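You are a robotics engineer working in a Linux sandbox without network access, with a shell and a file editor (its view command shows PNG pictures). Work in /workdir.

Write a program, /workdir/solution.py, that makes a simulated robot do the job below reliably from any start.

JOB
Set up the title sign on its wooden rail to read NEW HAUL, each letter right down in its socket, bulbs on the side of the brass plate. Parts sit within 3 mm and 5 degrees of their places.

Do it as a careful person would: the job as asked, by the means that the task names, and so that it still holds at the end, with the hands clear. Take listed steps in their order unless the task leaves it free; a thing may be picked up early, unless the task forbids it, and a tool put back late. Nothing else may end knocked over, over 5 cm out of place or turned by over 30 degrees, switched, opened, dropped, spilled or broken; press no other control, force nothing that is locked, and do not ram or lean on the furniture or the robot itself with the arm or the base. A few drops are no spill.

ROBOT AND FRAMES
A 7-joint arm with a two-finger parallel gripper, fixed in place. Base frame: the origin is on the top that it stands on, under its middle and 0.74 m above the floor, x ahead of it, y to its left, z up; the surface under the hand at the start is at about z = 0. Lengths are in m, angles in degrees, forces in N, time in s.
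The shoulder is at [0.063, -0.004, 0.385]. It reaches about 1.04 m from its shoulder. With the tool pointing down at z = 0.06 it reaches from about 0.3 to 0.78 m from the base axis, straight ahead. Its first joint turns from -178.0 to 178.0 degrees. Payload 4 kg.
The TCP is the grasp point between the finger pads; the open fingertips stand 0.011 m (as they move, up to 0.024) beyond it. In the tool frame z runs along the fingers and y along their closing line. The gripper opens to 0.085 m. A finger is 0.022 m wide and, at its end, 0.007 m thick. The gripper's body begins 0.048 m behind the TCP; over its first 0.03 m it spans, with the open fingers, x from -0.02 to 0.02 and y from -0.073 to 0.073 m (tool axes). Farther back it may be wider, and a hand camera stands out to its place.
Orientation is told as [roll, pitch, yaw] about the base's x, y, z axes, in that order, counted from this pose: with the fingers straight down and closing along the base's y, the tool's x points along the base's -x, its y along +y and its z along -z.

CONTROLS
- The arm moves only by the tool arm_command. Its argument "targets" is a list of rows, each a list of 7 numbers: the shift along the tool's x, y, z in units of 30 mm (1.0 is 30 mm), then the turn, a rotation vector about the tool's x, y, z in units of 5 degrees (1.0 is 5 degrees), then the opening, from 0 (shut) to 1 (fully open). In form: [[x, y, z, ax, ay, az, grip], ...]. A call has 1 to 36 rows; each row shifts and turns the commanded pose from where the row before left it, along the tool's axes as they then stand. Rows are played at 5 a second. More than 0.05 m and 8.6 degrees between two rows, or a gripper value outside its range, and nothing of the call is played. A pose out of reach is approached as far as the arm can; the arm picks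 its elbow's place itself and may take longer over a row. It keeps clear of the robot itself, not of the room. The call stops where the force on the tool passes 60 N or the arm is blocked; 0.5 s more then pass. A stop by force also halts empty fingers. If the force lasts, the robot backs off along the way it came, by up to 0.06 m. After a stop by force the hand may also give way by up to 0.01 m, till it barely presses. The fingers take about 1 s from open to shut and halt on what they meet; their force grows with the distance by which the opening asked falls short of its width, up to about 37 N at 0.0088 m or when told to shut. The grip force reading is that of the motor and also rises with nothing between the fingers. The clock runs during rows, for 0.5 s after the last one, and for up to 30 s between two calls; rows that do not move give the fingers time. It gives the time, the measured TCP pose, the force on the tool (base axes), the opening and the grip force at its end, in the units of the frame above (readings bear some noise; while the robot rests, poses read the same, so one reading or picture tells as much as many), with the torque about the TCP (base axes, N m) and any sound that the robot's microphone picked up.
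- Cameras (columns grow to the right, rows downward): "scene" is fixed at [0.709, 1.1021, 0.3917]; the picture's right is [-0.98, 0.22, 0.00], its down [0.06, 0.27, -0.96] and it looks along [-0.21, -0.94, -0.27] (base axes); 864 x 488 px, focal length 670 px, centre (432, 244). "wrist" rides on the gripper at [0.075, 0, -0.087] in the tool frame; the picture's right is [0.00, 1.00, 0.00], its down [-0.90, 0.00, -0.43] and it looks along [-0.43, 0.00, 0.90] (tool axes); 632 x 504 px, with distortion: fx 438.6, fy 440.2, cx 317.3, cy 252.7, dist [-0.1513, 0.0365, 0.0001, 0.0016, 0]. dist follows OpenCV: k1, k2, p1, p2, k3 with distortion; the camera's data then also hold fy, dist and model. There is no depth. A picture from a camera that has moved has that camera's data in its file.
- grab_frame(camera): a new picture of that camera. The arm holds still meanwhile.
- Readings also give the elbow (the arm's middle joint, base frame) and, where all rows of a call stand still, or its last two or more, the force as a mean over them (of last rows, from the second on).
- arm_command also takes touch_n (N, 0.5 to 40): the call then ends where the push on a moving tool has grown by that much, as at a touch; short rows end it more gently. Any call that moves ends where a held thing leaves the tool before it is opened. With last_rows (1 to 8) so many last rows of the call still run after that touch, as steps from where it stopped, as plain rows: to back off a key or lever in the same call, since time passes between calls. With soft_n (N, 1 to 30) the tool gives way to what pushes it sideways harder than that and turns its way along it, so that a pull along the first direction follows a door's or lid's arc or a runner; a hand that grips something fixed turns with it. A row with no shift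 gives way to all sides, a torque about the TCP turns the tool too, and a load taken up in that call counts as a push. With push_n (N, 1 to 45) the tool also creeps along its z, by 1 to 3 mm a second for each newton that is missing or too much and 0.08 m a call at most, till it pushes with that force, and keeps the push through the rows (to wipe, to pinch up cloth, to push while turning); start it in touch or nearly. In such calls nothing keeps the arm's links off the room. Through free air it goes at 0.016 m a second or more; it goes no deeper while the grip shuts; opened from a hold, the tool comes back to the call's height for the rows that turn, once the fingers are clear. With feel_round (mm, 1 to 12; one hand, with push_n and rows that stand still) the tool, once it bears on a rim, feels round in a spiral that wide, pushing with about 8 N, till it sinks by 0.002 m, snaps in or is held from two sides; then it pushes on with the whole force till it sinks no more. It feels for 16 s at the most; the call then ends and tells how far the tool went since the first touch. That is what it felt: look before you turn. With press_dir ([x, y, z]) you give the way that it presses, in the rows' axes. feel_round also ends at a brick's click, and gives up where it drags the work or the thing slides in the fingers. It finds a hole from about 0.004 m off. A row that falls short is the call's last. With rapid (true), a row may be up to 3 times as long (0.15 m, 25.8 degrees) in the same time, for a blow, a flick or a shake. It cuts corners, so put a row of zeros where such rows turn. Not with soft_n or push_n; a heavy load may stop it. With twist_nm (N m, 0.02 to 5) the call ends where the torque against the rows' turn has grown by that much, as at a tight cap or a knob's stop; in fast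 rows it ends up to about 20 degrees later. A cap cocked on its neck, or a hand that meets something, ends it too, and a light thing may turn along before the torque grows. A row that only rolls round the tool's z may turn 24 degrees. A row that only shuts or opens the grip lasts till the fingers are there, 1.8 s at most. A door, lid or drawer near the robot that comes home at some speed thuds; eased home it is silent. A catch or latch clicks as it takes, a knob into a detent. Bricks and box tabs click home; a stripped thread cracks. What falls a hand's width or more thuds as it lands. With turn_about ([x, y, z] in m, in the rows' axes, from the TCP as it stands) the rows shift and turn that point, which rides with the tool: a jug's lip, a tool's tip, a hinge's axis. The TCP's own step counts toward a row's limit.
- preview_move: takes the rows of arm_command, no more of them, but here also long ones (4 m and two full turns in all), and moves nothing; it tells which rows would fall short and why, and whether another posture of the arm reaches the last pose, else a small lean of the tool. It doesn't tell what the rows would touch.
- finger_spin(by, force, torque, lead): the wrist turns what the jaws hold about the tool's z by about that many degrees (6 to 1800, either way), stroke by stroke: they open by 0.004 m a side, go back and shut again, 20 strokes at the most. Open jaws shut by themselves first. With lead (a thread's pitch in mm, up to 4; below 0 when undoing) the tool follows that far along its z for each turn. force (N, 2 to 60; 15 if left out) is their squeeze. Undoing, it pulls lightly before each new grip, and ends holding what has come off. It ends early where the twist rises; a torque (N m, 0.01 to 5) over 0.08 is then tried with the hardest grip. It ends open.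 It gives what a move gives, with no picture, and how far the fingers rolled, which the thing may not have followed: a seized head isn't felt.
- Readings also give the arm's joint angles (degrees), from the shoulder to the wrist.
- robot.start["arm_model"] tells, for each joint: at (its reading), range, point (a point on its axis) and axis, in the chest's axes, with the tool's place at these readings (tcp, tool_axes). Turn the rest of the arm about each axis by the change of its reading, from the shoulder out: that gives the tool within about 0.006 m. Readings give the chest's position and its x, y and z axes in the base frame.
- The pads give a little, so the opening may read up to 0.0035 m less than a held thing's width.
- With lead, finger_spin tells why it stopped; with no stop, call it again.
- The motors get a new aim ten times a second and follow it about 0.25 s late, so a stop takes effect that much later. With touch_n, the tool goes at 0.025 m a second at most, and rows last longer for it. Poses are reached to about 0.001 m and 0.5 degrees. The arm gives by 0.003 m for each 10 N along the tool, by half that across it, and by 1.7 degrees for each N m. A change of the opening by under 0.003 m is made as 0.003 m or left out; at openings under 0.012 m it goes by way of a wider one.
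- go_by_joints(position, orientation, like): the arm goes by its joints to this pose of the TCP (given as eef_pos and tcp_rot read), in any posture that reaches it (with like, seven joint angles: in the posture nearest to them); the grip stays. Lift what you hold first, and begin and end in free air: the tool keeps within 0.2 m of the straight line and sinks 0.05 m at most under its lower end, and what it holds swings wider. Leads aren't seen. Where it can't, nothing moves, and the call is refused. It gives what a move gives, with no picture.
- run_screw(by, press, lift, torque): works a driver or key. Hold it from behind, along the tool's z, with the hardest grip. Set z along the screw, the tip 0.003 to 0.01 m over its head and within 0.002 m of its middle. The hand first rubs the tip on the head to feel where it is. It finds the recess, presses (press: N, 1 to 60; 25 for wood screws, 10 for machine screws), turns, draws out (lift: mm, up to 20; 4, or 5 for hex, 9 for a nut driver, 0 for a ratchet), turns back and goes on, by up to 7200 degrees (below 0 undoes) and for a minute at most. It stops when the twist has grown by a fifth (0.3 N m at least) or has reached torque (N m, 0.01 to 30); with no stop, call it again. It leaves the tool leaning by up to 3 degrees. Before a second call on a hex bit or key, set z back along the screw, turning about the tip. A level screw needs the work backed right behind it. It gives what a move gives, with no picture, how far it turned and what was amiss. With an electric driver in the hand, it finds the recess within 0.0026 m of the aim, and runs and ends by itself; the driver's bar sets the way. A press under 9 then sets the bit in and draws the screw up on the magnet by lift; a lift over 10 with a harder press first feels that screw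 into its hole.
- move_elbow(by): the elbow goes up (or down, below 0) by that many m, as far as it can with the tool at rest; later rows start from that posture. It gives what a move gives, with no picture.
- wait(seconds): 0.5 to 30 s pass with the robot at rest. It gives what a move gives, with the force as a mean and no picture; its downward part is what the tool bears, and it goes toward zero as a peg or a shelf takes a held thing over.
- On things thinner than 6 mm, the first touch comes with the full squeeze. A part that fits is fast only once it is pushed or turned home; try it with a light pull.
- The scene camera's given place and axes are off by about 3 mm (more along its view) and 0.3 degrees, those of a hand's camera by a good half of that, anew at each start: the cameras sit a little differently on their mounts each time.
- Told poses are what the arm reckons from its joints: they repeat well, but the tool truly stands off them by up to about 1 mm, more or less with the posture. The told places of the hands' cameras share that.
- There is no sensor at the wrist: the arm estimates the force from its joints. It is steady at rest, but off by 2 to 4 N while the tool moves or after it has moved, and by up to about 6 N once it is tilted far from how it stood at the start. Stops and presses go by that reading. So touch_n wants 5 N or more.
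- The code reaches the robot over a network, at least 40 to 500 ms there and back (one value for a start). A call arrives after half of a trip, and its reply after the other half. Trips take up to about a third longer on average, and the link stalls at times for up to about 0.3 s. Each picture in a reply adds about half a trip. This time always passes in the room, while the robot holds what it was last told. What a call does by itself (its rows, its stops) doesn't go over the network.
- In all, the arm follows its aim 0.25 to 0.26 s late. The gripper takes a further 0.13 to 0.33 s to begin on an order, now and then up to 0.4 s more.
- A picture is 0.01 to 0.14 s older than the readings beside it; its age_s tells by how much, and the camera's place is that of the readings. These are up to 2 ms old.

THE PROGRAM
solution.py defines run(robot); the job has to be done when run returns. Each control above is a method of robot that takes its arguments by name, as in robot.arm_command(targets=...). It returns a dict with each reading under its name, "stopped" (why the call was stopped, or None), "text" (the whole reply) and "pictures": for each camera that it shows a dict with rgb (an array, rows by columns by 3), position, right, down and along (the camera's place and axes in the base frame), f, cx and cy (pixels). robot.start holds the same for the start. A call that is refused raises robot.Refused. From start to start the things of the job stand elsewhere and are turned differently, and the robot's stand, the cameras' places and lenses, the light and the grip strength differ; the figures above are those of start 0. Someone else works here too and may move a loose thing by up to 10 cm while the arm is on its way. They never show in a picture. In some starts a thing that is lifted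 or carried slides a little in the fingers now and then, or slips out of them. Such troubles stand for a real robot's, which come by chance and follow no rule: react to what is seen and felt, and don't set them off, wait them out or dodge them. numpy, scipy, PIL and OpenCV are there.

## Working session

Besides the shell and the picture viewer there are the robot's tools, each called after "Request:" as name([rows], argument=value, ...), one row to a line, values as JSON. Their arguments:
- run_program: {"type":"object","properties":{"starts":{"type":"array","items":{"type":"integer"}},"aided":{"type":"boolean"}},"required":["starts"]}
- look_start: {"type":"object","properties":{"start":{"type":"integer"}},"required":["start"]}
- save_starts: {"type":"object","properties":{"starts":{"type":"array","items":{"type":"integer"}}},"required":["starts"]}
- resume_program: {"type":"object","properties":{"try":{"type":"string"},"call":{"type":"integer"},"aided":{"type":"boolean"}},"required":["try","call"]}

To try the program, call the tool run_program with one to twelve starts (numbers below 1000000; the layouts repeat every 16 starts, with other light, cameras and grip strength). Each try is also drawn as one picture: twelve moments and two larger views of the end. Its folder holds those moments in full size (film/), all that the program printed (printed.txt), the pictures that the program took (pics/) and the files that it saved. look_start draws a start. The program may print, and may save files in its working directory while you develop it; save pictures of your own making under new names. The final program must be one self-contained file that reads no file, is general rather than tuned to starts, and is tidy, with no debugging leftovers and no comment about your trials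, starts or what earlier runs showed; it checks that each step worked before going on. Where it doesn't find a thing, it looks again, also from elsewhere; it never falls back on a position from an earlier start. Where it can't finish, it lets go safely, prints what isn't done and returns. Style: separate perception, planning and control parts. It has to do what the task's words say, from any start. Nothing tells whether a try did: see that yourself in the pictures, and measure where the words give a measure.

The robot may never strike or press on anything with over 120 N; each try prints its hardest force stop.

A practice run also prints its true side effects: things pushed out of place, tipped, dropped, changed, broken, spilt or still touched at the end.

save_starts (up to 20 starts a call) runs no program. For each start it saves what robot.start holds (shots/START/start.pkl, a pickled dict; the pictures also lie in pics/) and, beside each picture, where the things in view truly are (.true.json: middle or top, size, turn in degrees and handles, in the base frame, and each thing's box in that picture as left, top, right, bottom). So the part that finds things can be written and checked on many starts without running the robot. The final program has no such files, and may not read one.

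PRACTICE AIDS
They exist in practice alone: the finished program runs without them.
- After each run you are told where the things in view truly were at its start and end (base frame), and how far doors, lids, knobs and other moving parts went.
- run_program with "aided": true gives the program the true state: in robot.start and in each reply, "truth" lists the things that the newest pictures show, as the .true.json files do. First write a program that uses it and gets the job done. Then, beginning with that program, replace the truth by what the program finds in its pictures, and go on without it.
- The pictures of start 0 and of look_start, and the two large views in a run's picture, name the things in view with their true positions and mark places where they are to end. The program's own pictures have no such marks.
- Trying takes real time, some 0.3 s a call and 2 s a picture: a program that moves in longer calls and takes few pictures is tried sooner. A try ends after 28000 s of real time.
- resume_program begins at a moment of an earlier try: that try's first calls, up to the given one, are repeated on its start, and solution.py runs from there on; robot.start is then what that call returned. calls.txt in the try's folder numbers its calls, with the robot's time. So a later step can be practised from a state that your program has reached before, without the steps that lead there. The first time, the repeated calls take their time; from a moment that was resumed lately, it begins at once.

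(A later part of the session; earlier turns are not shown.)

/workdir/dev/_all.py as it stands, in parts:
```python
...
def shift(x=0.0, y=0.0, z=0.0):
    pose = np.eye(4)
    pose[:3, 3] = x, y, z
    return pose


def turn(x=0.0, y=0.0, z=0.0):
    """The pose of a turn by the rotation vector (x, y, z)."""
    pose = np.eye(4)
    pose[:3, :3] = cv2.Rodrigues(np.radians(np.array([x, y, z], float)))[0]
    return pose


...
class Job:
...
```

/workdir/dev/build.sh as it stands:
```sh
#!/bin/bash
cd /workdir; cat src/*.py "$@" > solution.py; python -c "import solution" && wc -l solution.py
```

Request:
run_program(starts=[103,75,98,96,111,93], aided=false)

```text
start 103: the program ran to its end; ended at 1523 s after 626 calls; force stops 0; side effects: none; picture: runs/041_start103/film.png
truly, at the start (base frame, m): sign rail middle [0.622, 0.226, 0.015], turned -135.0 degrees; red sign letter middle [0.374, 0.215, 0.036], turned -158.0 degrees; orange sign letter middle [0.539, 0.383, 0.036], turned 15.0 degrees; yellow sign letter middle [0.729, 0.182, 0.036], turned -72.0 degrees; green sign letter middle [0.558, 0.004, 0.036], turned 145.0 degrees; teal sign letter middle [0.783, 0.248, 0.036], turned 153.0 degrees; blue sign letter middle [0.588, 0.456, 0.036], turned -132.0 degrees; purple sign letter middle [0.47, 0.331, 0.036], turned 123.0 degrees; pink sign letter middle [0.484, 0.23, 0.036], turned -120.0 degrees; shock mount middle [0.382, 0.071, 0.022], turned -135.0 degrees; grey sign letter middle [0.658, 0.12, 0.036], turned -130.0 degrees; microphone stem middle [0.301, 0.032, 0.023], turned -135.0 degrees; microphone body middle [0.414, -0.053, 0.046], turned -135.0 degrees
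truly, at the end (base frame, m): sign rail middle [0.621, 0.226, 0.015], turned -135.0 degrees; red sign letter middle [0.747, 0.351, 0.054], turned -135.0 degrees; orange sign letter middle [0.709, 0.313, 0.054], turned -135.0 degrees; yellow sign letter middle [0.67, 0.275, 0.054], turned -134.0 degrees; green sign letter middle [0.611, 0.216, 0.054], turned -135.0 degrees; teal sign letter middle [0.573, 0.177, 0.054], turned -135.0 degrees; blue sign letter middle [0.534, 0.139, 0.054], turned -135.0 degrees; purple sign letter middle [0.496, 0.101, 0.054], turned -135.0 degrees; pink sign letter middle [0.484, 0.23, 0.036], turned -121.0 degrees; shock mount middle [0.382, 0.071, 0.022], turned -135.0 degrees; grey sign letter middle [0.658, 0.12, 0.036], turned -130.0 degrees; microphone stem middle [0.301, 0.032, 0.023], turned -135.0 degrees; microphone body middle [0.414, -0.053, 0.046], turned -135.0 degrees; sign leaflet middle [0.82, 0.038, 0.133], turned -135.0 degrees; microphone capsule middle [0.23, -0.011, 0.009], turned -135.0 degrees
25 N: it slipped out of the fingers
109 KNOCKED side 1 before W
271 A: it slipped out of the fingers
353 A: it is not where it was
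538 L: it slipped out of the fingers
626 The sign reads NEW HAUL.
calls 627 clock 1522.5 cpu 360

start 75: the program ran to its end; ended at 1067 s after 463 calls; force stops 0; side effects: none; picture: runs/041_start75/film.png
truly, at the start (base frame, m): sign rail middle [0.587, 0.191, 0.015], turned -135.0 degrees; red sign letter middle [0.348, 0.243, 0.036], turned 1.0 degrees; orange sign letter middle [0.532, 0.321, 0.036], turned -147.0 degrees; yellow sign letter middle [0.706, 0.142, 0.036], turned -31.0 degrees; green sign letter middle [0.493, -0.052, 0.036], turned 78.0 degrees; teal sign letter middle [0.761, 0.207, 0.036], turned -89.0 degrees; blue sign letter middle [0.542, 0.458, 0.036], turned -82.0 degrees; purple sign letter middle [0.483, 0.273, 0.036], turned -26.0 degrees; sign leaflet middle [0.777, -0.015, 0.133], turned -135.0 degrees; grey sign letter middle [0.622, 0.085, 0.036], turned -130.0 degrees; microphone body middle [0.378, -0.088, 0.046], turned -135.0 degrees; shock mount middle [0.346, 0.035, 0.022], turned -135.0 degrees; pink sign letter middle [0.449, 0.194, 0.036], turned -120.0 degrees; microphone leaflet middle [0.444, -0.346, 0.133], turned -135.0 degrees; microphone stem middle [0.265, -0.004, 0.023], turned -135.0 degrees
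truly, at the end (base frame, m): sign rail middle [0.587, 0.19, 0.015], turned -135.0 degrees; red sign letter middle [0.712, 0.316, 0.054], turned -135.0 degrees; orange sign letter middle [0.674, 0.278, 0.054], turned -135.0 degrees; yellow sign letter middle [0.636, 0.239, 0.054], turned -135.0 degrees; green sign letter middle [0.576, 0.179, 0.054], turned -135.0 degrees; teal sign letter middle [0.538, 0.142, 0.054], turned -135.0 degrees; blue sign letter middle [0.5, 0.103, 0.054], turned -135.0 degrees; purple sign letter middle [0.462, 0.065, 0.054], turned -135.0 degrees; pink sign letter middle [0.449, 0.193, 0.036], turned -120.0 degrees; shock mount middle [0.346, 0.035, 0.022], turned -135.0 degrees; grey sign letter middle [0.622, 0.085, 0.036], turned -130.0 degrees; microphone stem middle [0.265, -0.004, 0.023], turned -135.0 degrees; microphone body middle [0.378, -0.088, 0.046], turned -135.0 degrees; microphone capsule middle [0.194, -0.046, 0.009], turned -135.0 degrees; sign leaflet middle [0.777, -0.015, 0.133], turned -135.0 degrees
truly, parts that move: light switch rocker turns from -7 (shut) to 7 (open) degrees: 7 at the start, 7 to 7 on the way, 7 at the end
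76 KNOCKED side 1 before W
280 U: it slipped out of the fingers
307 U: it is not where it was
463 The sign reads NEW HAUL.
calls 464 clock 1066.7 cpu 240

start 98: the program ran to its end; ended at 802 s after 398 calls; force stops 0; side effects: none; picture: runs/041_start98/film.png
truly, at the start (base frame, m): sign rail middle [0.528, 0.097, 0.015], turned -136.0 degrees; red sign letter middle [0.288, 0.011, 0.036], turned 23.0 degrees; orange sign letter middle [0.442, 0.253, 0.036], turned -92.0 degrees; yellow sign letter middle [0.582, 0.004, 0.036], turned 157.0 degrees; green sign letter middle [0.445, -0.14, 0.036], turned -125.0 degrees; teal sign letter middle [0.694, 0.146, 0.036], turned -152.0 degrees; blue sign letter middle [0.519, 0.315, 0.036], turned -75.0 degrees; purple sign letter middle [0.345, 0.178, 0.036], turned -73.0 degrees; grey sign letter middle [0.516, -0.021, 0.036], turned -130.0 degrees; pink sign letter middle [0.343, 0.088, 0.036], turned -120.0 degrees; sign leaflet middle [0.678, -0.112, 0.133], turned -135.0 degrees
truly, at the end (base frame, m): sign rail middle [0.528, 0.097, 0.015], turned -136.0 degrees; red sign letter middle [0.655, 0.22, 0.054], turned -136.0 degrees; orange sign letter middle [0.616, 0.182, 0.054], turned -136.0 degrees; yellow sign letter middle [0.577, 0.145, 0.054], turned -136.0 degrees; green sign letter middle [0.517, 0.086, 0.054], turned -136.0 degrees; teal sign letter middle [0.478, 0.049, 0.054], turned -136.0 degrees; blue sign letter middle [0.439, 0.011, 0.054], turned -136.0 degrees; purple sign letter middle [0.401, -0.027, 0.054], turned -136.0 degrees; pink sign letter middle [0.336, 0.079, 0.036], turned -120.0 degrees; grey sign letter middle [0.516, -0.021, 0.036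], turned -130.0 degrees; shock mount middle [0.24, -0.071, 0.022], turned -135.0 degrees; microphone stem middle [0.159, -0.11, 0.023], turned -135.0 degrees; microphone body middle [0.272, -0.195, 0.046], turned -135.0 degrees; sign leaflet middle [0.678, -0.112, 0.133], turned -135.0 degrees
48 KNOCKED side 1 before E
310 U: it slipped out of the fingers
398 The sign reads NEW HAUL.
calls 399 clock 802.3 cpu 185

start 96: the program ran to its end; ended at 780 s after 383 calls; force stops 0; side effects: none; picture: runs/041_start96/film.png
truly, at the start (base frame, m): sign rail middle [0.644, 0.265, 0.015], turned -138.0 degrees; red sign letter middle [0.364, 0.189, 0.036], turned 31.0 degrees; orange sign letter middle [0.563, 0.314, 0.036], turned -138.0 degrees; yellow sign letter middle [0.712, 0.215, 0.036], turned -107.0 degrees; green sign letter middle [0.557, 0.036, 0.036], turned -41.0 degrees; teal sign letter middle [0.777, 0.273, 0.036], turned 34.0 degrees; blue sign letter middle [0.541, 0.424, 0.036], turned -29.0 degrees; purple sign letter middle [0.506, 0.351, 0.036], turned 114.0 degrees; microphone leaflet middle [0.48, -0.31, 0.133], turned -135.0 degrees; light switch rocker middle [0.626, -0.343, 0.403], turned to 7.0 degrees (shut -7.0, open 7.0); microphone body middle [0.414, -0.053, 0.046], turned -135.0 degrees; microphone base middle [0.292, -0.123, 0.016], turned -135.0 degrees; shock mount middle [0.382, 0.071, 0.022], turned -135.0 degrees; pop filter post middle [0.219, -0.233, 0.071], turned -135.0 degrees; microphone stem middle [0.301, 0.032, 0.023], turned -135.0 degrees; grey sign letter middle [0.658, 0.12, 0.036], turned -130.0 degrees
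truly, at the end (base frame, m): sign rail middle [0.643, 0.265, 0.015], turned -137.0 degrees; red sign letter middle [0.774, 0.385, 0.054], turned -137.0 degrees; orange sign letter middle [0.734, 0.349, 0.054], turned -137.0 degrees; yellow sign letter middle [0.694, 0.312, 0.054], turned -137.0 degrees; green sign letter middle [0.633, 0.255, 0.054], turned -137.0 degrees; teal sign letter middle [0.593, 0.219, 0.054], turned -137.0 degrees; blue sign letter middle [0.553, 0.182, 0.054], turned -137.0 degrees; purple sign letter middle [0.514, 0.145, 0.054], turned -137.0 degrees; pink sign letter middle [0.483, 0.229, 0.036], turned -120.0 degrees; grey sign letter middle [0.658, 0.12, 0.036], turned -130.0 degrees; shock mount middle [0.382, 0.071, 0.022], turned -135.0 degrees; microphone stem middle [0.301, 0.032, 0.023], turned -135.0 degrees; microphone body middle [0.414, -0.053, 0.046], turned -135.0 degrees; sign leaflet middle [0.838, 0.073, 0.133], turned -130.0 degrees
truly, parts that move: light switch rocker turns from -7 (shut) to 7 (open) degrees: 7 at the start, 7 to 7 on the way, 7 at the end
131 KNOCKED side -1 before A
169 A: it caught on the socket's rim
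383 The sign reads NEW HAUL.
calls 384 clock 780.3 cpu 174

start 111: the program ran to its end; ended at 842 s after 364 calls; force stops 0; side effects: none; picture: runs/041_start111/film.png
truly, at the start (base frame, m): sign rail middle [0.3, 0.493, 0.015], turned -91.0 degrees; red sign letter middle [0.109, 0.324, 0.036], turned 132.0 degrees; orange sign letter middle [0.229, 0.661, 0.036], turned -85.0 degrees; yellow sign letter middle [0.393, 0.529, 0.036], turned 11.0 degrees; green sign letter middle [0.387, 0.37, 0.036], turned 150.0 degrees; teal sign letter middle [0.394, 0.691, 0.036], turned -20.0 degrees; blue sign letter middle [0.136, 0.603, 0.036], turned -81.0 degrees; purple sign letter middle [0.13, 0.486, 0.036], turned 113.0 degrees; grey sign letter middle [0.38, 0.45, 0.036], turned -85.0 degrees; sign leaflet middle [0.564, 0.533, 0.133], turned -90.0 degrees; pink sign letter middle [0.18, 0.405, 0.036], turned -75.0 degrees; microphone body middle [0.33, 0.155, 0.046], turned -90.0 degrees; shock mount middle [0.22, 0.22, 0.022], turned -90.0 degrees; microphone stem middle [0.19, 0.135, 0.023], turned -90.0 degrees; light switch rocker middle [0.685, 0.1, 0.403], turned to 7.0 degrees (shut -7.0, open 7.0); microphone leaflet middle [0.559, 0.02, 0.133], turned -90.0 degrees
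truly, at the end (base frame, m): sign rail middle [0.299, 0.492, 0.015], turned -91.0 degrees; red sign letter middle [0.303, 0.669, 0.054], turned -91.0 degrees; orange sign letter middle [0.302, 0.615, 0.054], turned -91.0 degrees; yellow sign letter middle [0.301, 0.561, 0.054], turned -91.0 degrees; green sign letter middle [0.3, 0.477, 0.054], turned -91.0 degrees; teal sign letter middle [0.298, 0.423, 0.054], turned -91.0 degrees; blue sign letter middle [0.297, 0.369, 0.054], turned -91.0 degrees; purple sign letter middle [0.296, 0.315, 0.054], turned -92.0 degrees; pink sign letter middle [0.179, 0.405, 0.036], turned -75.0 degrees; grey sign letter middle [0.38, 0.45, 0.036], turned -85.0 degrees; shock mount middle [0.22, 0.22, 0.022], turned -90.0 degrees; microphone stem middle [0.19, 0.135, 0.023], turned -90.0 degrees; microphone body middle [0.33, 0.155, 0.046], turned -90.0 degrees; microphone capsule middle [0.17, 0.055, 0.009], turned -90.0 degrees; sign leaflet middle [0.564, 0.533, 0.133], turned -90.0 degrees
truly, parts that move: light switch rocker turns from -7 (shut) to 7 (open) degrees: 7 at the start, 7 to 7 on the way, 7 at the end
137 KNOCKED side 1 before A
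364 The sign reads NEW HAUL.
calls 365 clock 842.2 cpu 166

start 93: the program ran to its end; ended at 1028 s after 411 calls; force stops 0; side effects: none; picture: runs/041_start93/film.png
truly, at the start (base frame, m): sign rail middle [0.552, 0.148, 0.015], turned -135.0 degrees; red sign letter middle [0.329, 0.262, 0.036], turned -84.0 degrees; orange sign letter middle [0.612, 0.317, 0.036], turned 122.0 degrees; yellow sign letter middle [0.655, 0.126, 0.036], turned -119.0 degrees; green sign letter middle [0.513, -0.013, 0.036], turned 70.0 degrees; teal sign letter middle [0.699, 0.188, 0.036], turned -144.0 degrees; blue sign letter middle [0.578, 0.496, 0.036], turned 158.0 degrees; purple sign letter middle [0.503, 0.334, 0.036], turned -134.0 degrees; sign leaflet middle [0.703, -0.025, 0.133], turned -135.0 degrees; light switch rocker middle [0.555, -0.414, 0.403], turned to 7.0 degrees (shut -7.0, open 7.0); grey sign letter middle [0.587, 0.049, 0.036], turned -130.0 degrees; microphone body middle [0.343, -0.124, 0.046], turned -135.0 degrees; shock mount middle [0.311, 0.0, 0.022], turned -135.0 degrees; pink sign letter middle [0.414, 0.159, 0.036], turned -120.0 degrees; microphone leaflet middle [0.409, -0.381, 0.133], turned -135.0 degrees
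truly, at the end (base frame, m): sign rail middle [0.551, 0.148, 0.015], turned -135.0 degrees; red sign letter middle [0.677, 0.273, 0.054], turned -135.0 degrees; orange sign letter middle [0.639, 0.235, 0.054], turned -135.0 degrees; yellow sign letter middle [0.6, 0.197, 0.054], turned -136.0 degrees; green sign letter middle [0.541, 0.137, 0.054], turned -135.0 degrees; teal sign letter middle [0.502, 0.099, 0.054], turned -135.0 degrees; blue sign letter middle [0.464, 0.061, 0.054], turned -135.0 degrees; purple sign letter middle [0.426, 0.024, 0.054], turned -135.0 degrees; pink sign letter middle [0.413, 0.159, 0.036], turned -120.0 degrees; shock mount middle [0.311, 0.0, 0.022], turned -135.0 degrees; grey sign letter middle [0.587, 0.049, 0.036], turned -130.0 degrees; microphone stem middle [0.23, -0.039, 0.023], turned -135.0 degrees; microphone body middle [0.343, -0.124, 0.046], turned -135.0 degrees; sign leaflet middle [0.703, -0.025, 0.133], turned -135.0 degrees; microphone capsule middle [0.159, -0.081, 0.009], turned -135.0 degrees
truly, parts that move: light switch rocker turns from -7 (shut) to 7 (open) degrees: 7 at the start, 7 to 7 on the way, 7 at the end
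200 KNOCKED side 1 before L
411 The sign reads NEW HAUL.
calls 412 clock 1027.5 cpu 193
```

```bash
cd /workdir && for r in runs/041_*; do echo $r; grep -E "find_fallen M|plan_put M|PRINT M" $r/notes.txt | grep -v None | cut -c1-110 | sed 's/shown.*at/at/' | head -6 | tr '\n' ';'; echo; done
```

```text
runs/041_start103
157 find_fallen M ov 0.98 sup 0.86 at [486.8 247.7 12.3 -45.6 101.8 -96.2];171 plan_put M stand;193 find_fallen M ov 0.98 sup 0.92 at [367.3 279.2 -2.1 -0.0 -0.0 60.1];206 plan_put M seat;226 find_fallen M ov 0.98 sup 0.96 at [484.9 229.5 -2.2 0.1 -0.1 -120.6];
runs/041_start111
188 find_fallen M ov 0.98 sup 0.88 at [177.2 408.7 12.2 -77.1 62.4 -59.4];201 plan_put M lay;222 find_fallen M ov 0.97 sup 0.88 at [78.8 383.4 12.2 -91.2 -24.5 23.0];237 plan_put M stand;258 find_fallen M ov 0.97 sup 0.95 at [59.9 415.3 -1.7 0.1 -0.1 -149.3];272 plan_put M seat;
runs/041_start75
125 find_fallen M ov 0.96 sup 0.87 at [453.3 210.7 13.2 -43.4 103.8 -98.1];139 plan_put M stand;160 find_fallen M ov 0.99 sup 0.92 at [363.3 244.9 -1.3 0.2 -0.1 -179.6];174 plan_put M seat;196 find_fallen M ov 0.97 sup 0.94 at [448.1 192.0 -1.0 -0.1 -0.1 -120.2];
runs/041_start93
250 find_fallen M ov 0.96 sup 0.89 at [414.3 171.8 12.1 -53.8 94.0 -89.1];263 plan_put M lay;283 find_fallen M ov 0.96 sup 0.89 at [332.2 226.8 12.5 -84.2 48.7 -45.6];298 plan_put M stand;317 find_fallen M ov 0.99 sup 0.94 at [364.5 247.9 -2.5 0.0 -0.1 90.6];330 plan_put M seat;
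runs/041_start96
198 find_fallen M ov 0.99 sup 0.89 at [473.7 235.9 13.1 54.3 -93.6 -88.1];211 plan_put M lay;234 find_fallen M ov 0.98 sup 0.90 at [356.7 381.2 12.5 83.8 48.3 45.5];249 plan_put M stand;268 find_fallen M ov 0.99 sup 0.97 at [386.4 294.3 -0.7 0.0 -0.0 0.1];281 plan_put M seat;
runs/041_start98
104 find_fallen M ov 0.96 sup 0.92 at [353.2 82.2 12.2 -53.9 94.1 -88.8];117 plan_put M lay;137 find_fallen M ov 0.98 sup 0.84 at [369.8 296.2 13.4 -54.6 93.9 -88.2];152 plan_put M stand;170 find_fallen M ov 0.99 sup 0.93 at [406.9 312.4 -0.7 0.0 0.0 -178.8];184 plan_put M seat;
```

View /workdir/runs/041_start93/film.png

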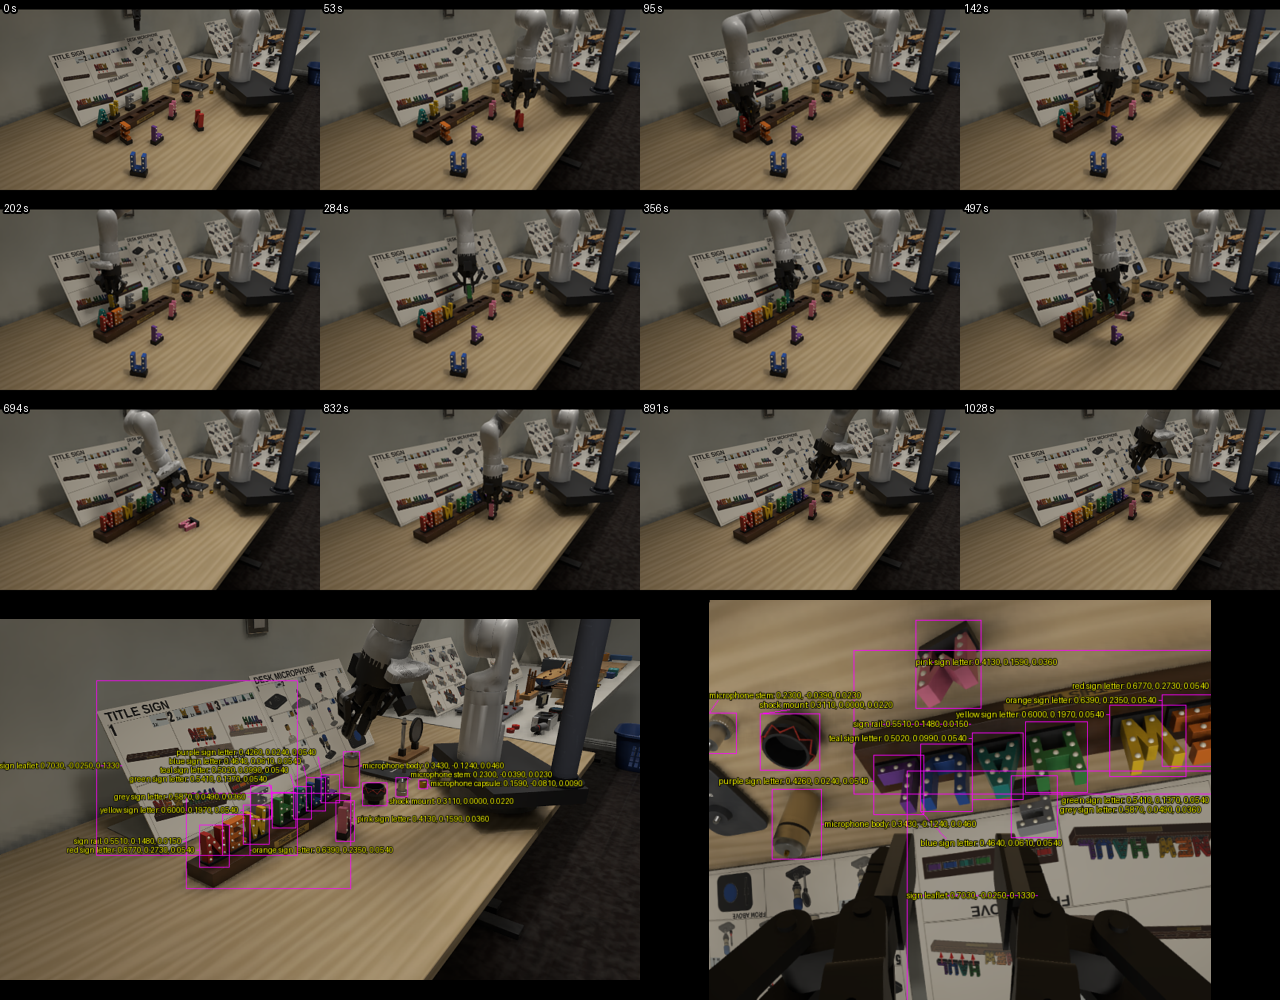

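```bash
cd /workdir && cat > dev/place103.py <<'EOF'


# ---- development hook: a resumed try has not seen the spare letter standing ----
_init = Job.__init__
def init(self, robot):
    _init(self, robot)
    self.bench.spare_place = shift(.484, .23) @ turn(z=-120)
Job.__init__ = init
EOF
dev/build.sh dev/hook.py dev/place103.py; sed -n 26,36p runs/040_start103/calls.txt | tr '\n' ';'; tail -2 runs/040_start103/calls.txt
```

```text
2172 solution.py
26 78.9 s arm_command;27 80.1 s wait;28 80.3 s grab_frame;29 85.6 s arm_command;30 86.8 s wait;31 87.0 s grab_frame;32 92.4 s arm_command;33 93.6 s wait;34 93.8 s grab_frame;35 108.3 s grab_frame;36 111.2 s arm_command;708 1832.8 s grab_frame
709 1841.4 s arm_command
```

Request:
resume_program(try="040_start103", call=33, aided=false)

```text
start 103: the program ran to its end; ended at 94 s after 0 calls; force stops 0; side effects: sign m tipped; sign m was pushed out of place; picture: runs/042_start103/film.png
truly, at the start (base frame, m): sign rail middle [0.622, 0.226, 0.015], turned -135.0 degrees; red sign letter middle [0.374, 0.215, 0.036], turned -158.0 degrees; orange sign letter middle [0.539, 0.383, 0.036], turned 15.0 degrees; yellow sign letter middle [0.729, 0.182, 0.036], turned -72.0 degrees; green sign letter middle [0.558, 0.004, 0.036], turned 145.0 degrees; teal sign letter middle [0.783, 0.248, 0.036], turned 153.0 degrees; blue sign letter middle [0.588, 0.456, 0.036], turned -132.0 degrees; purple sign letter middle [0.47, 0.331, 0.036], turned 123.0 degrees; pink sign letter middle [0.484, 0.23, 0.036], turned -120.0 degrees; shock mount middle [0.382, 0.071, 0.022], turned -135.0 degrees; grey sign letter middle [0.658, 0.12, 0.036], turned -130.0 degrees; microphone stem middle [0.301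, 0.032, 0.023], turned -135.0 degrees; microphone body middle [0.414, -0.053, 0.046], turned -135.0 degrees
truly, at the end (base frame, m): sign rail middle [0.622, 0.226, 0.015], turned -135.0 degrees; red sign letter middle [0.461, 0.25, 0.023], turned -32.0 degrees; orange sign letter middle [0.539, 0.383, 0.036], turned 15.0 degrees; yellow sign letter middle [0.729, 0.182, 0.036], turned -72.0 degrees; green sign letter middle [0.558, 0.004, 0.036], turned 145.0 degrees; teal sign letter middle [0.783, 0.248, 0.036], turned 153.0 degrees; blue sign letter middle [0.588, 0.456, 0.036], turned -132.0 degrees; purple sign letter middle [0.47, 0.331, 0.036], turned 123.0 degrees; grey sign letter middle [0.658, 0.12, 0.036], turned -130.0 degrees; pink sign letter middle [0.522, 0.213, 0.026], turned -134.0 degrees; sign leaflet middle [0.82, 0.038, 0.133], turned -135.0 degrees; shock mount middle [0.382, 0.071, 0.022], turned -135.0 degrees; microphone body middle [0.414, -0.053, 0.046], turned -135.0 degrees
Traceback (most recent call last):
  File "solution.py", line 2156, in run
    _run(SPY)
    ~~~~^^^^^
  File "solution.py", line 2108, in run
    job = Job(robot)
  File "solution.py", line 2170, in init
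    _init(self, robot)
    ~~~~~^^^^^^^^^^^^^
  File "solution.py", line 1741, in __init__
    self.arm = Arm(robot)
               ~~~^^^^^^^
  File "solution.py", line 1601, in __init__
    self.first_view = View(robot.start["pictures"]["wrist"], self.tool, self.opening)
                           ~~~~~~~~~~~~~~~~~~~~~~~^^^^^^^^^
KeyError: 'wrist'

calls 1 clock 93.6 cpu 0
```

Request:
resume_program(try="040_start103", call=709, aided=false)

```text
start 103: the program ran to its end; ended at 1789 s after 0 calls; force stops 0; side effects: sign m tipped; sign m was pushed out of place; picture: runs/043_start103/film.png
truly, at the start (base frame, m): sign rail middle [0.622, 0.226, 0.015], turned -135.0 degrees; red sign letter middle [0.374, 0.215, 0.036], turned -158.0 degrees; orange sign letter middle [0.539, 0.383, 0.036], turned 15.0 degrees; yellow sign letter middle [0.729, 0.182, 0.036], turned -72.0 degrees; green sign letter middle [0.558, 0.004, 0.036], turned 145.0 degrees; teal sign letter middle [0.783, 0.248, 0.036], turned 153.0 degrees; blue sign letter middle [0.588, 0.456, 0.036], turned -132.0 degrees; purple sign letter middle [0.47, 0.331, 0.036], turned 123.0 degrees; pink sign letter middle [0.484, 0.23, 0.036], turned -120.0 degrees; shock mount middle [0.382, 0.071, 0.022], turned -135.0 degrees; grey sign letter middle [0.658, 0.12, 0.036], turned -130.0 degrees; microphone stem middle [0.301, 0.032, 0.023], turned -135.0 degrees; microphone body middle [0.414, -0.053, 0.046], turned -135.0 degrees
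truly, at the end (base frame, m): sign rail middle [0.622, 0.226, 0.015], turned -135.0 degrees; red sign letter middle [0.277, 0.327, 0.023], turned -180.0 degrees; orange sign letter middle [0.539, 0.383, 0.036], turned 15.0 degrees; yellow sign letter middle [0.689, 0.178, 0.011], turned -75.0 degrees; green sign letter middle [0.558, 0.004, 0.036], turned 145.0 degrees; teal sign letter middle [0.783, 0.248, 0.036], turned 153.0 degrees; blue sign letter middle [0.588, 0.456, 0.036], turned -132.0 degrees; purple sign letter middle [0.47, 0.331, 0.036], turned 123.0 degrees; light switch rocker middle [0.626, -0.343, 0.403], turned to 7.0 degrees (shut -7.0, open 7.0); microphone leaflet middle [0.514, -0.339, 0.133], turned -135.0 degrees
truly, parts that move: light switch rocker turns from -7 (shut) to 7 (open) degrees: 7 at the start, 7 to 7 on the way, 7 at the end
Traceback (most recent call last):
  File "solution.py", line 2156, in run
    _run(SPY)
    ~~~~^^^^^
  File "solution.py", line 2108, in run
    job = Job(robot)
  File "solution.py", line 2170, in init
    _init(self, robot)
    ~~~~~^^^^^^^^^^^^^
  File "solution.py", line 1741, in __init__
    self.arm = Arm(robot)
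               ~~~^^^^^^^
  File "solution.py", line 1601, in __init__
    self.first_view = View(robot.start["pictures"]["wrist"], self.tool, self.opening)
                           ~~~~~~~~~~~~~~~~~~~~~~~^^^^^^^^^
KeyError: 'wrist'

calls 1 clock 1788.9 cpu 1
```

```bash
cd /workdir && cat > dev/place103.py <<'EOF'


# ---- development hook: a resumed try has no start pictures and has not seen the spare letter standing ----
_init = Job.__init__
def init(self, robot):
    robot.start = dict(robot.start, pictures={c: robot.grab_frame(camera=c)["pictures"][c] for c in ("scene", "wrist")})
    _init(self, robot)
    self.bench.spare_place = shift(.484, .23) @ turn(z=-120)
Job.__init__ = init
EOF
dev/build.sh dev/hook.py dev/place103.py
```

```text
2173 solution.py
```

Request:
resume_program(try="040_start103", call=33, aided=false)

```text
start 103: the program ran to its end; ended at 1441 s after 549 calls; force stops 0; side effects: none; picture: runs/044_start103/film.png
truly, at the start (base frame, m): sign rail middle [0.622, 0.226, 0.015], turned -135.0 degrees; red sign letter middle [0.374, 0.215, 0.036], turned -158.0 degrees; orange sign letter middle [0.539, 0.383, 0.036], turned 15.0 degrees; yellow sign letter middle [0.729, 0.182, 0.036], turned -72.0 degrees; green sign letter middle [0.558, 0.004, 0.036], turned 145.0 degrees; teal sign letter middle [0.783, 0.248, 0.036], turned 153.0 degrees; blue sign letter middle [0.588, 0.456, 0.036], turned -132.0 degrees; purple sign letter middle [0.47, 0.331, 0.036], turned 123.0 degrees; pink sign letter middle [0.484, 0.23, 0.036], turned -120.0 degrees; shock mount middle [0.382, 0.071, 0.022], turned -135.0 degrees; grey sign letter middle [0.658, 0.12, 0.036], turned -130.0 degrees; microphone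 stem middle [0.301, 0.032, 0.023], turned -135.0 degrees; microphone body middle [0.414, -0.053, 0.046], turned -135.0 degrees
truly, at the end (base frame, m): sign rail middle [0.622, 0.226, 0.015], turned -135.0 degrees; red sign letter middle [0.747, 0.351, 0.054], turned -135.0 degrees; orange sign letter middle [0.709, 0.313, 0.054], turned -135.0 degrees; yellow sign letter middle [0.671, 0.275, 0.054], turned -135.0 degrees; green sign letter middle [0.612, 0.215, 0.054], turned -135.0 degrees; teal sign letter middle [0.573, 0.177, 0.054], turned -135.0 degrees; blue sign letter middle [0.535, 0.139, 0.054], turned -135.0 degrees; purple sign letter middle [0.497, 0.101, 0.054], turned -135.0 degrees; pink sign letter middle [0.483, 0.23, 0.036], turned -120.0 degrees; shock mount middle [0.382, 0.071, 0.022], turned -135.0 degrees; grey sign letter middle [0.658, 0.12, 0.036], turned -130.0 degrees; microphone stem middle [0.301, 0.032, 0.023], turned -135.0 degrees; microphone body middle [0.414, -0.053, 0.046], turned -135.0 degrees; sign leaflet middle [0.82, 0.038, 0.133], turned -135.0 degrees; microphone capsule middle [0.23, -0.011, 0.009], turned -135.0 degrees
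232 E: it slipped out of the fingers
278 E: something nearby has moved
549 The sign reads NEW HAUL.
calls 550 clock 1441.0 cpu 342
```

```bash
cd /workdir && dev/build.sh && grep -c "development hook" solution.py; awk 'length>120' solution.py | wc -l; python -m pyflakes solution.py 2>/dev/null; sed -n '/    def survey/,/    def search/p;/    def is_set/,/    def withdraw/p' solution.py; cp solution.py dev/solution_045.py
```

```text
2113 solution.py
0
0
    def survey(self):
        """Finds the rail, the letters and the clutter anew. The first survey also calibrates the hand's camera."""
        seated = list(filter(self.bench.is_seated, WORD))
        for centre in self.likely_centres():
            views = self.look_from(survey_poses(centre, self.arm.wrist_angle))
            standing = {letter: find_standing(letter, views) for letter in WORD if letter not in seated}
            screens = [(letter, sighting.pose) for letter, sighting in standing.items() if sighting]
            screens += [(letter, self.bench.poses[letter]) for letter in seated]
            rail = find_rail(views, centre, screens, self.bench.poses.get(RAIL))
            if rail is not None:
                break
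        else:
            raise DeadEnd("the rail is not to be seen")
        if RAIL not in self.bench.poses:
            self.arm.camera_error = camera_error(rail, views, screens)
            for view in views:
                view.correct(self.arm.camera_error)
        self.overview, self.bench, self.stale = views, Bench(Clutter(rail[:3, 3]), self.bench.spare_place), False
        for view in views:
            self.bench.clutter.carve(view)
        self.bench.note(RAIL, levelled(rail))
        for letter in seated:
            self.bench.note(letter, self.bench.seat(letter))
        for letter, sighting in standing.items():
            if sighting and RAIL.hull[0].distance(carry(inverse(rail), sighting.pose[:3, 3])) > 5 * MM:
                self.record(letter, sighting, rail)
        spare = find_standing(SPARE, views, screens)
        if spare and (spare.lead > PLAIN_LEAD or self.bench.spare_place is None):
            self.record(SPARE, spare, rail)
        else:
            self.check_spare(views)

    def record(self, letter, sighting, rail):
        """Notes where a letter is, and whether its front was told from its back beyond doubt."""
        if letter is SPARE:
            self.record_spare(grounded(SPARE, sighting.pose))
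        else:
            seated = is_down(rail @ letter.seat, sighting.pose)
            self.bench.note(letter, self.bench.seat(letter) if seated else grounded(letter, sighting.pose))
        (self.unsure.discard if sighting.lead > PLAIN_LEAD else self.unsure.add)(letter)

    def record_spare(self, pose):
        """The spare letter's place is where it last stood. Once knocked over, it is upset till it stands there."""
        standing = is_upright(pose) and pose[2, 3] < 7 * MM
        if self.bench.spare_place is None or (standing and not self.spare_upset):
            self.bench.spare_place = levelled(pose)
        distance, angle = apart(self.bench.spare_place, pose)
        self.spare_upset = not standing or distance > 32 * MM or angle > 15
        if self.spare_upset:
            self.bench.note(SPARE, pose)
        elif self.bench.poses.pop(SPARE, None) is not None:
            self.bench.clutter.block(pose[:3, 3], 27 * MM)

    def check_spare(self, views):
        """Marks the spare letter for a closer look unless the views show it standing in its place."""
        place = self.bench.spare_place
        if place is None:
            return
        if self.spare_upset or not confirm_letter(SPARE, place, views, STANDING, self.bench.parts()).good:
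            self.unsure.add(SPARE)

    def search(self, letter):
    def is_set(self, letter):
        in_place = not self.spare_upset if letter is SPARE else self.bench.is_seated(letter)
        return in_place and letter not in self.unsure

    def set_letter(self, letter):
        """Works on a letter till it is set. After any trouble the hand is emptied and the table surveyed anew."""
        troubled, dead_ends = False, 0
        for _ in range(self.TRIES):
            try:
                if not self.load:
                    if self.stale:
                        self.survey()
                    lost = letter not in self.bench.poses and not self.is_set(letter)
                    if troubled or lost or letter in self.unsure:
                        self.search(letter)
                        troubled = False
                    if not self.is_set(letter):
                        self.take(letter)
                if self.load:
                    self.put()
            except Trouble as trouble:
                print(f"{letter.name}: {trouble}")
                self.stale = troubled = True
                dead_ends += isinstance(trouble, DeadEnd)
            if (self.is_set(letter) and not troubled) or dead_ends == self.DEAD_ENDS:
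                return

    def missing(self):
        return [letter.name for letter in WORD if not self.is_set(letter)]

    def report(self):
        if self.missing():
            return "Not done: " + " ".join(self.missing())
        if not self.inspected:
            return "Not done: the last check of the sign"
        return "The sign reads NEW HAUL." + ("" if self.is_set(SPARE) else " Not done: the spare M may be out of place")

    def set_up_sign(self):
        """Sets the letters in turn. The spare letter, if knocked over, is stood up at once or else after the last."""
        for _ in range(self.ROUNDS):
            spare_waits = False
            for letter in WORD:
                self.set_letter(letter)
                if not self.is_set(SPARE) and (not spare_waits or letter is WORD[-1]):
                    self.set_letter(SPARE)
                    spare_waits = not self.is_set(SPARE)
            if RAIL not in self.bench.poses or (self.inspected and not self.missing()):
                return
            try:
                self.inspect()
            except Trouble as trouble:
                print(trouble)
                self.stale = True

    def withdraw(self):
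```

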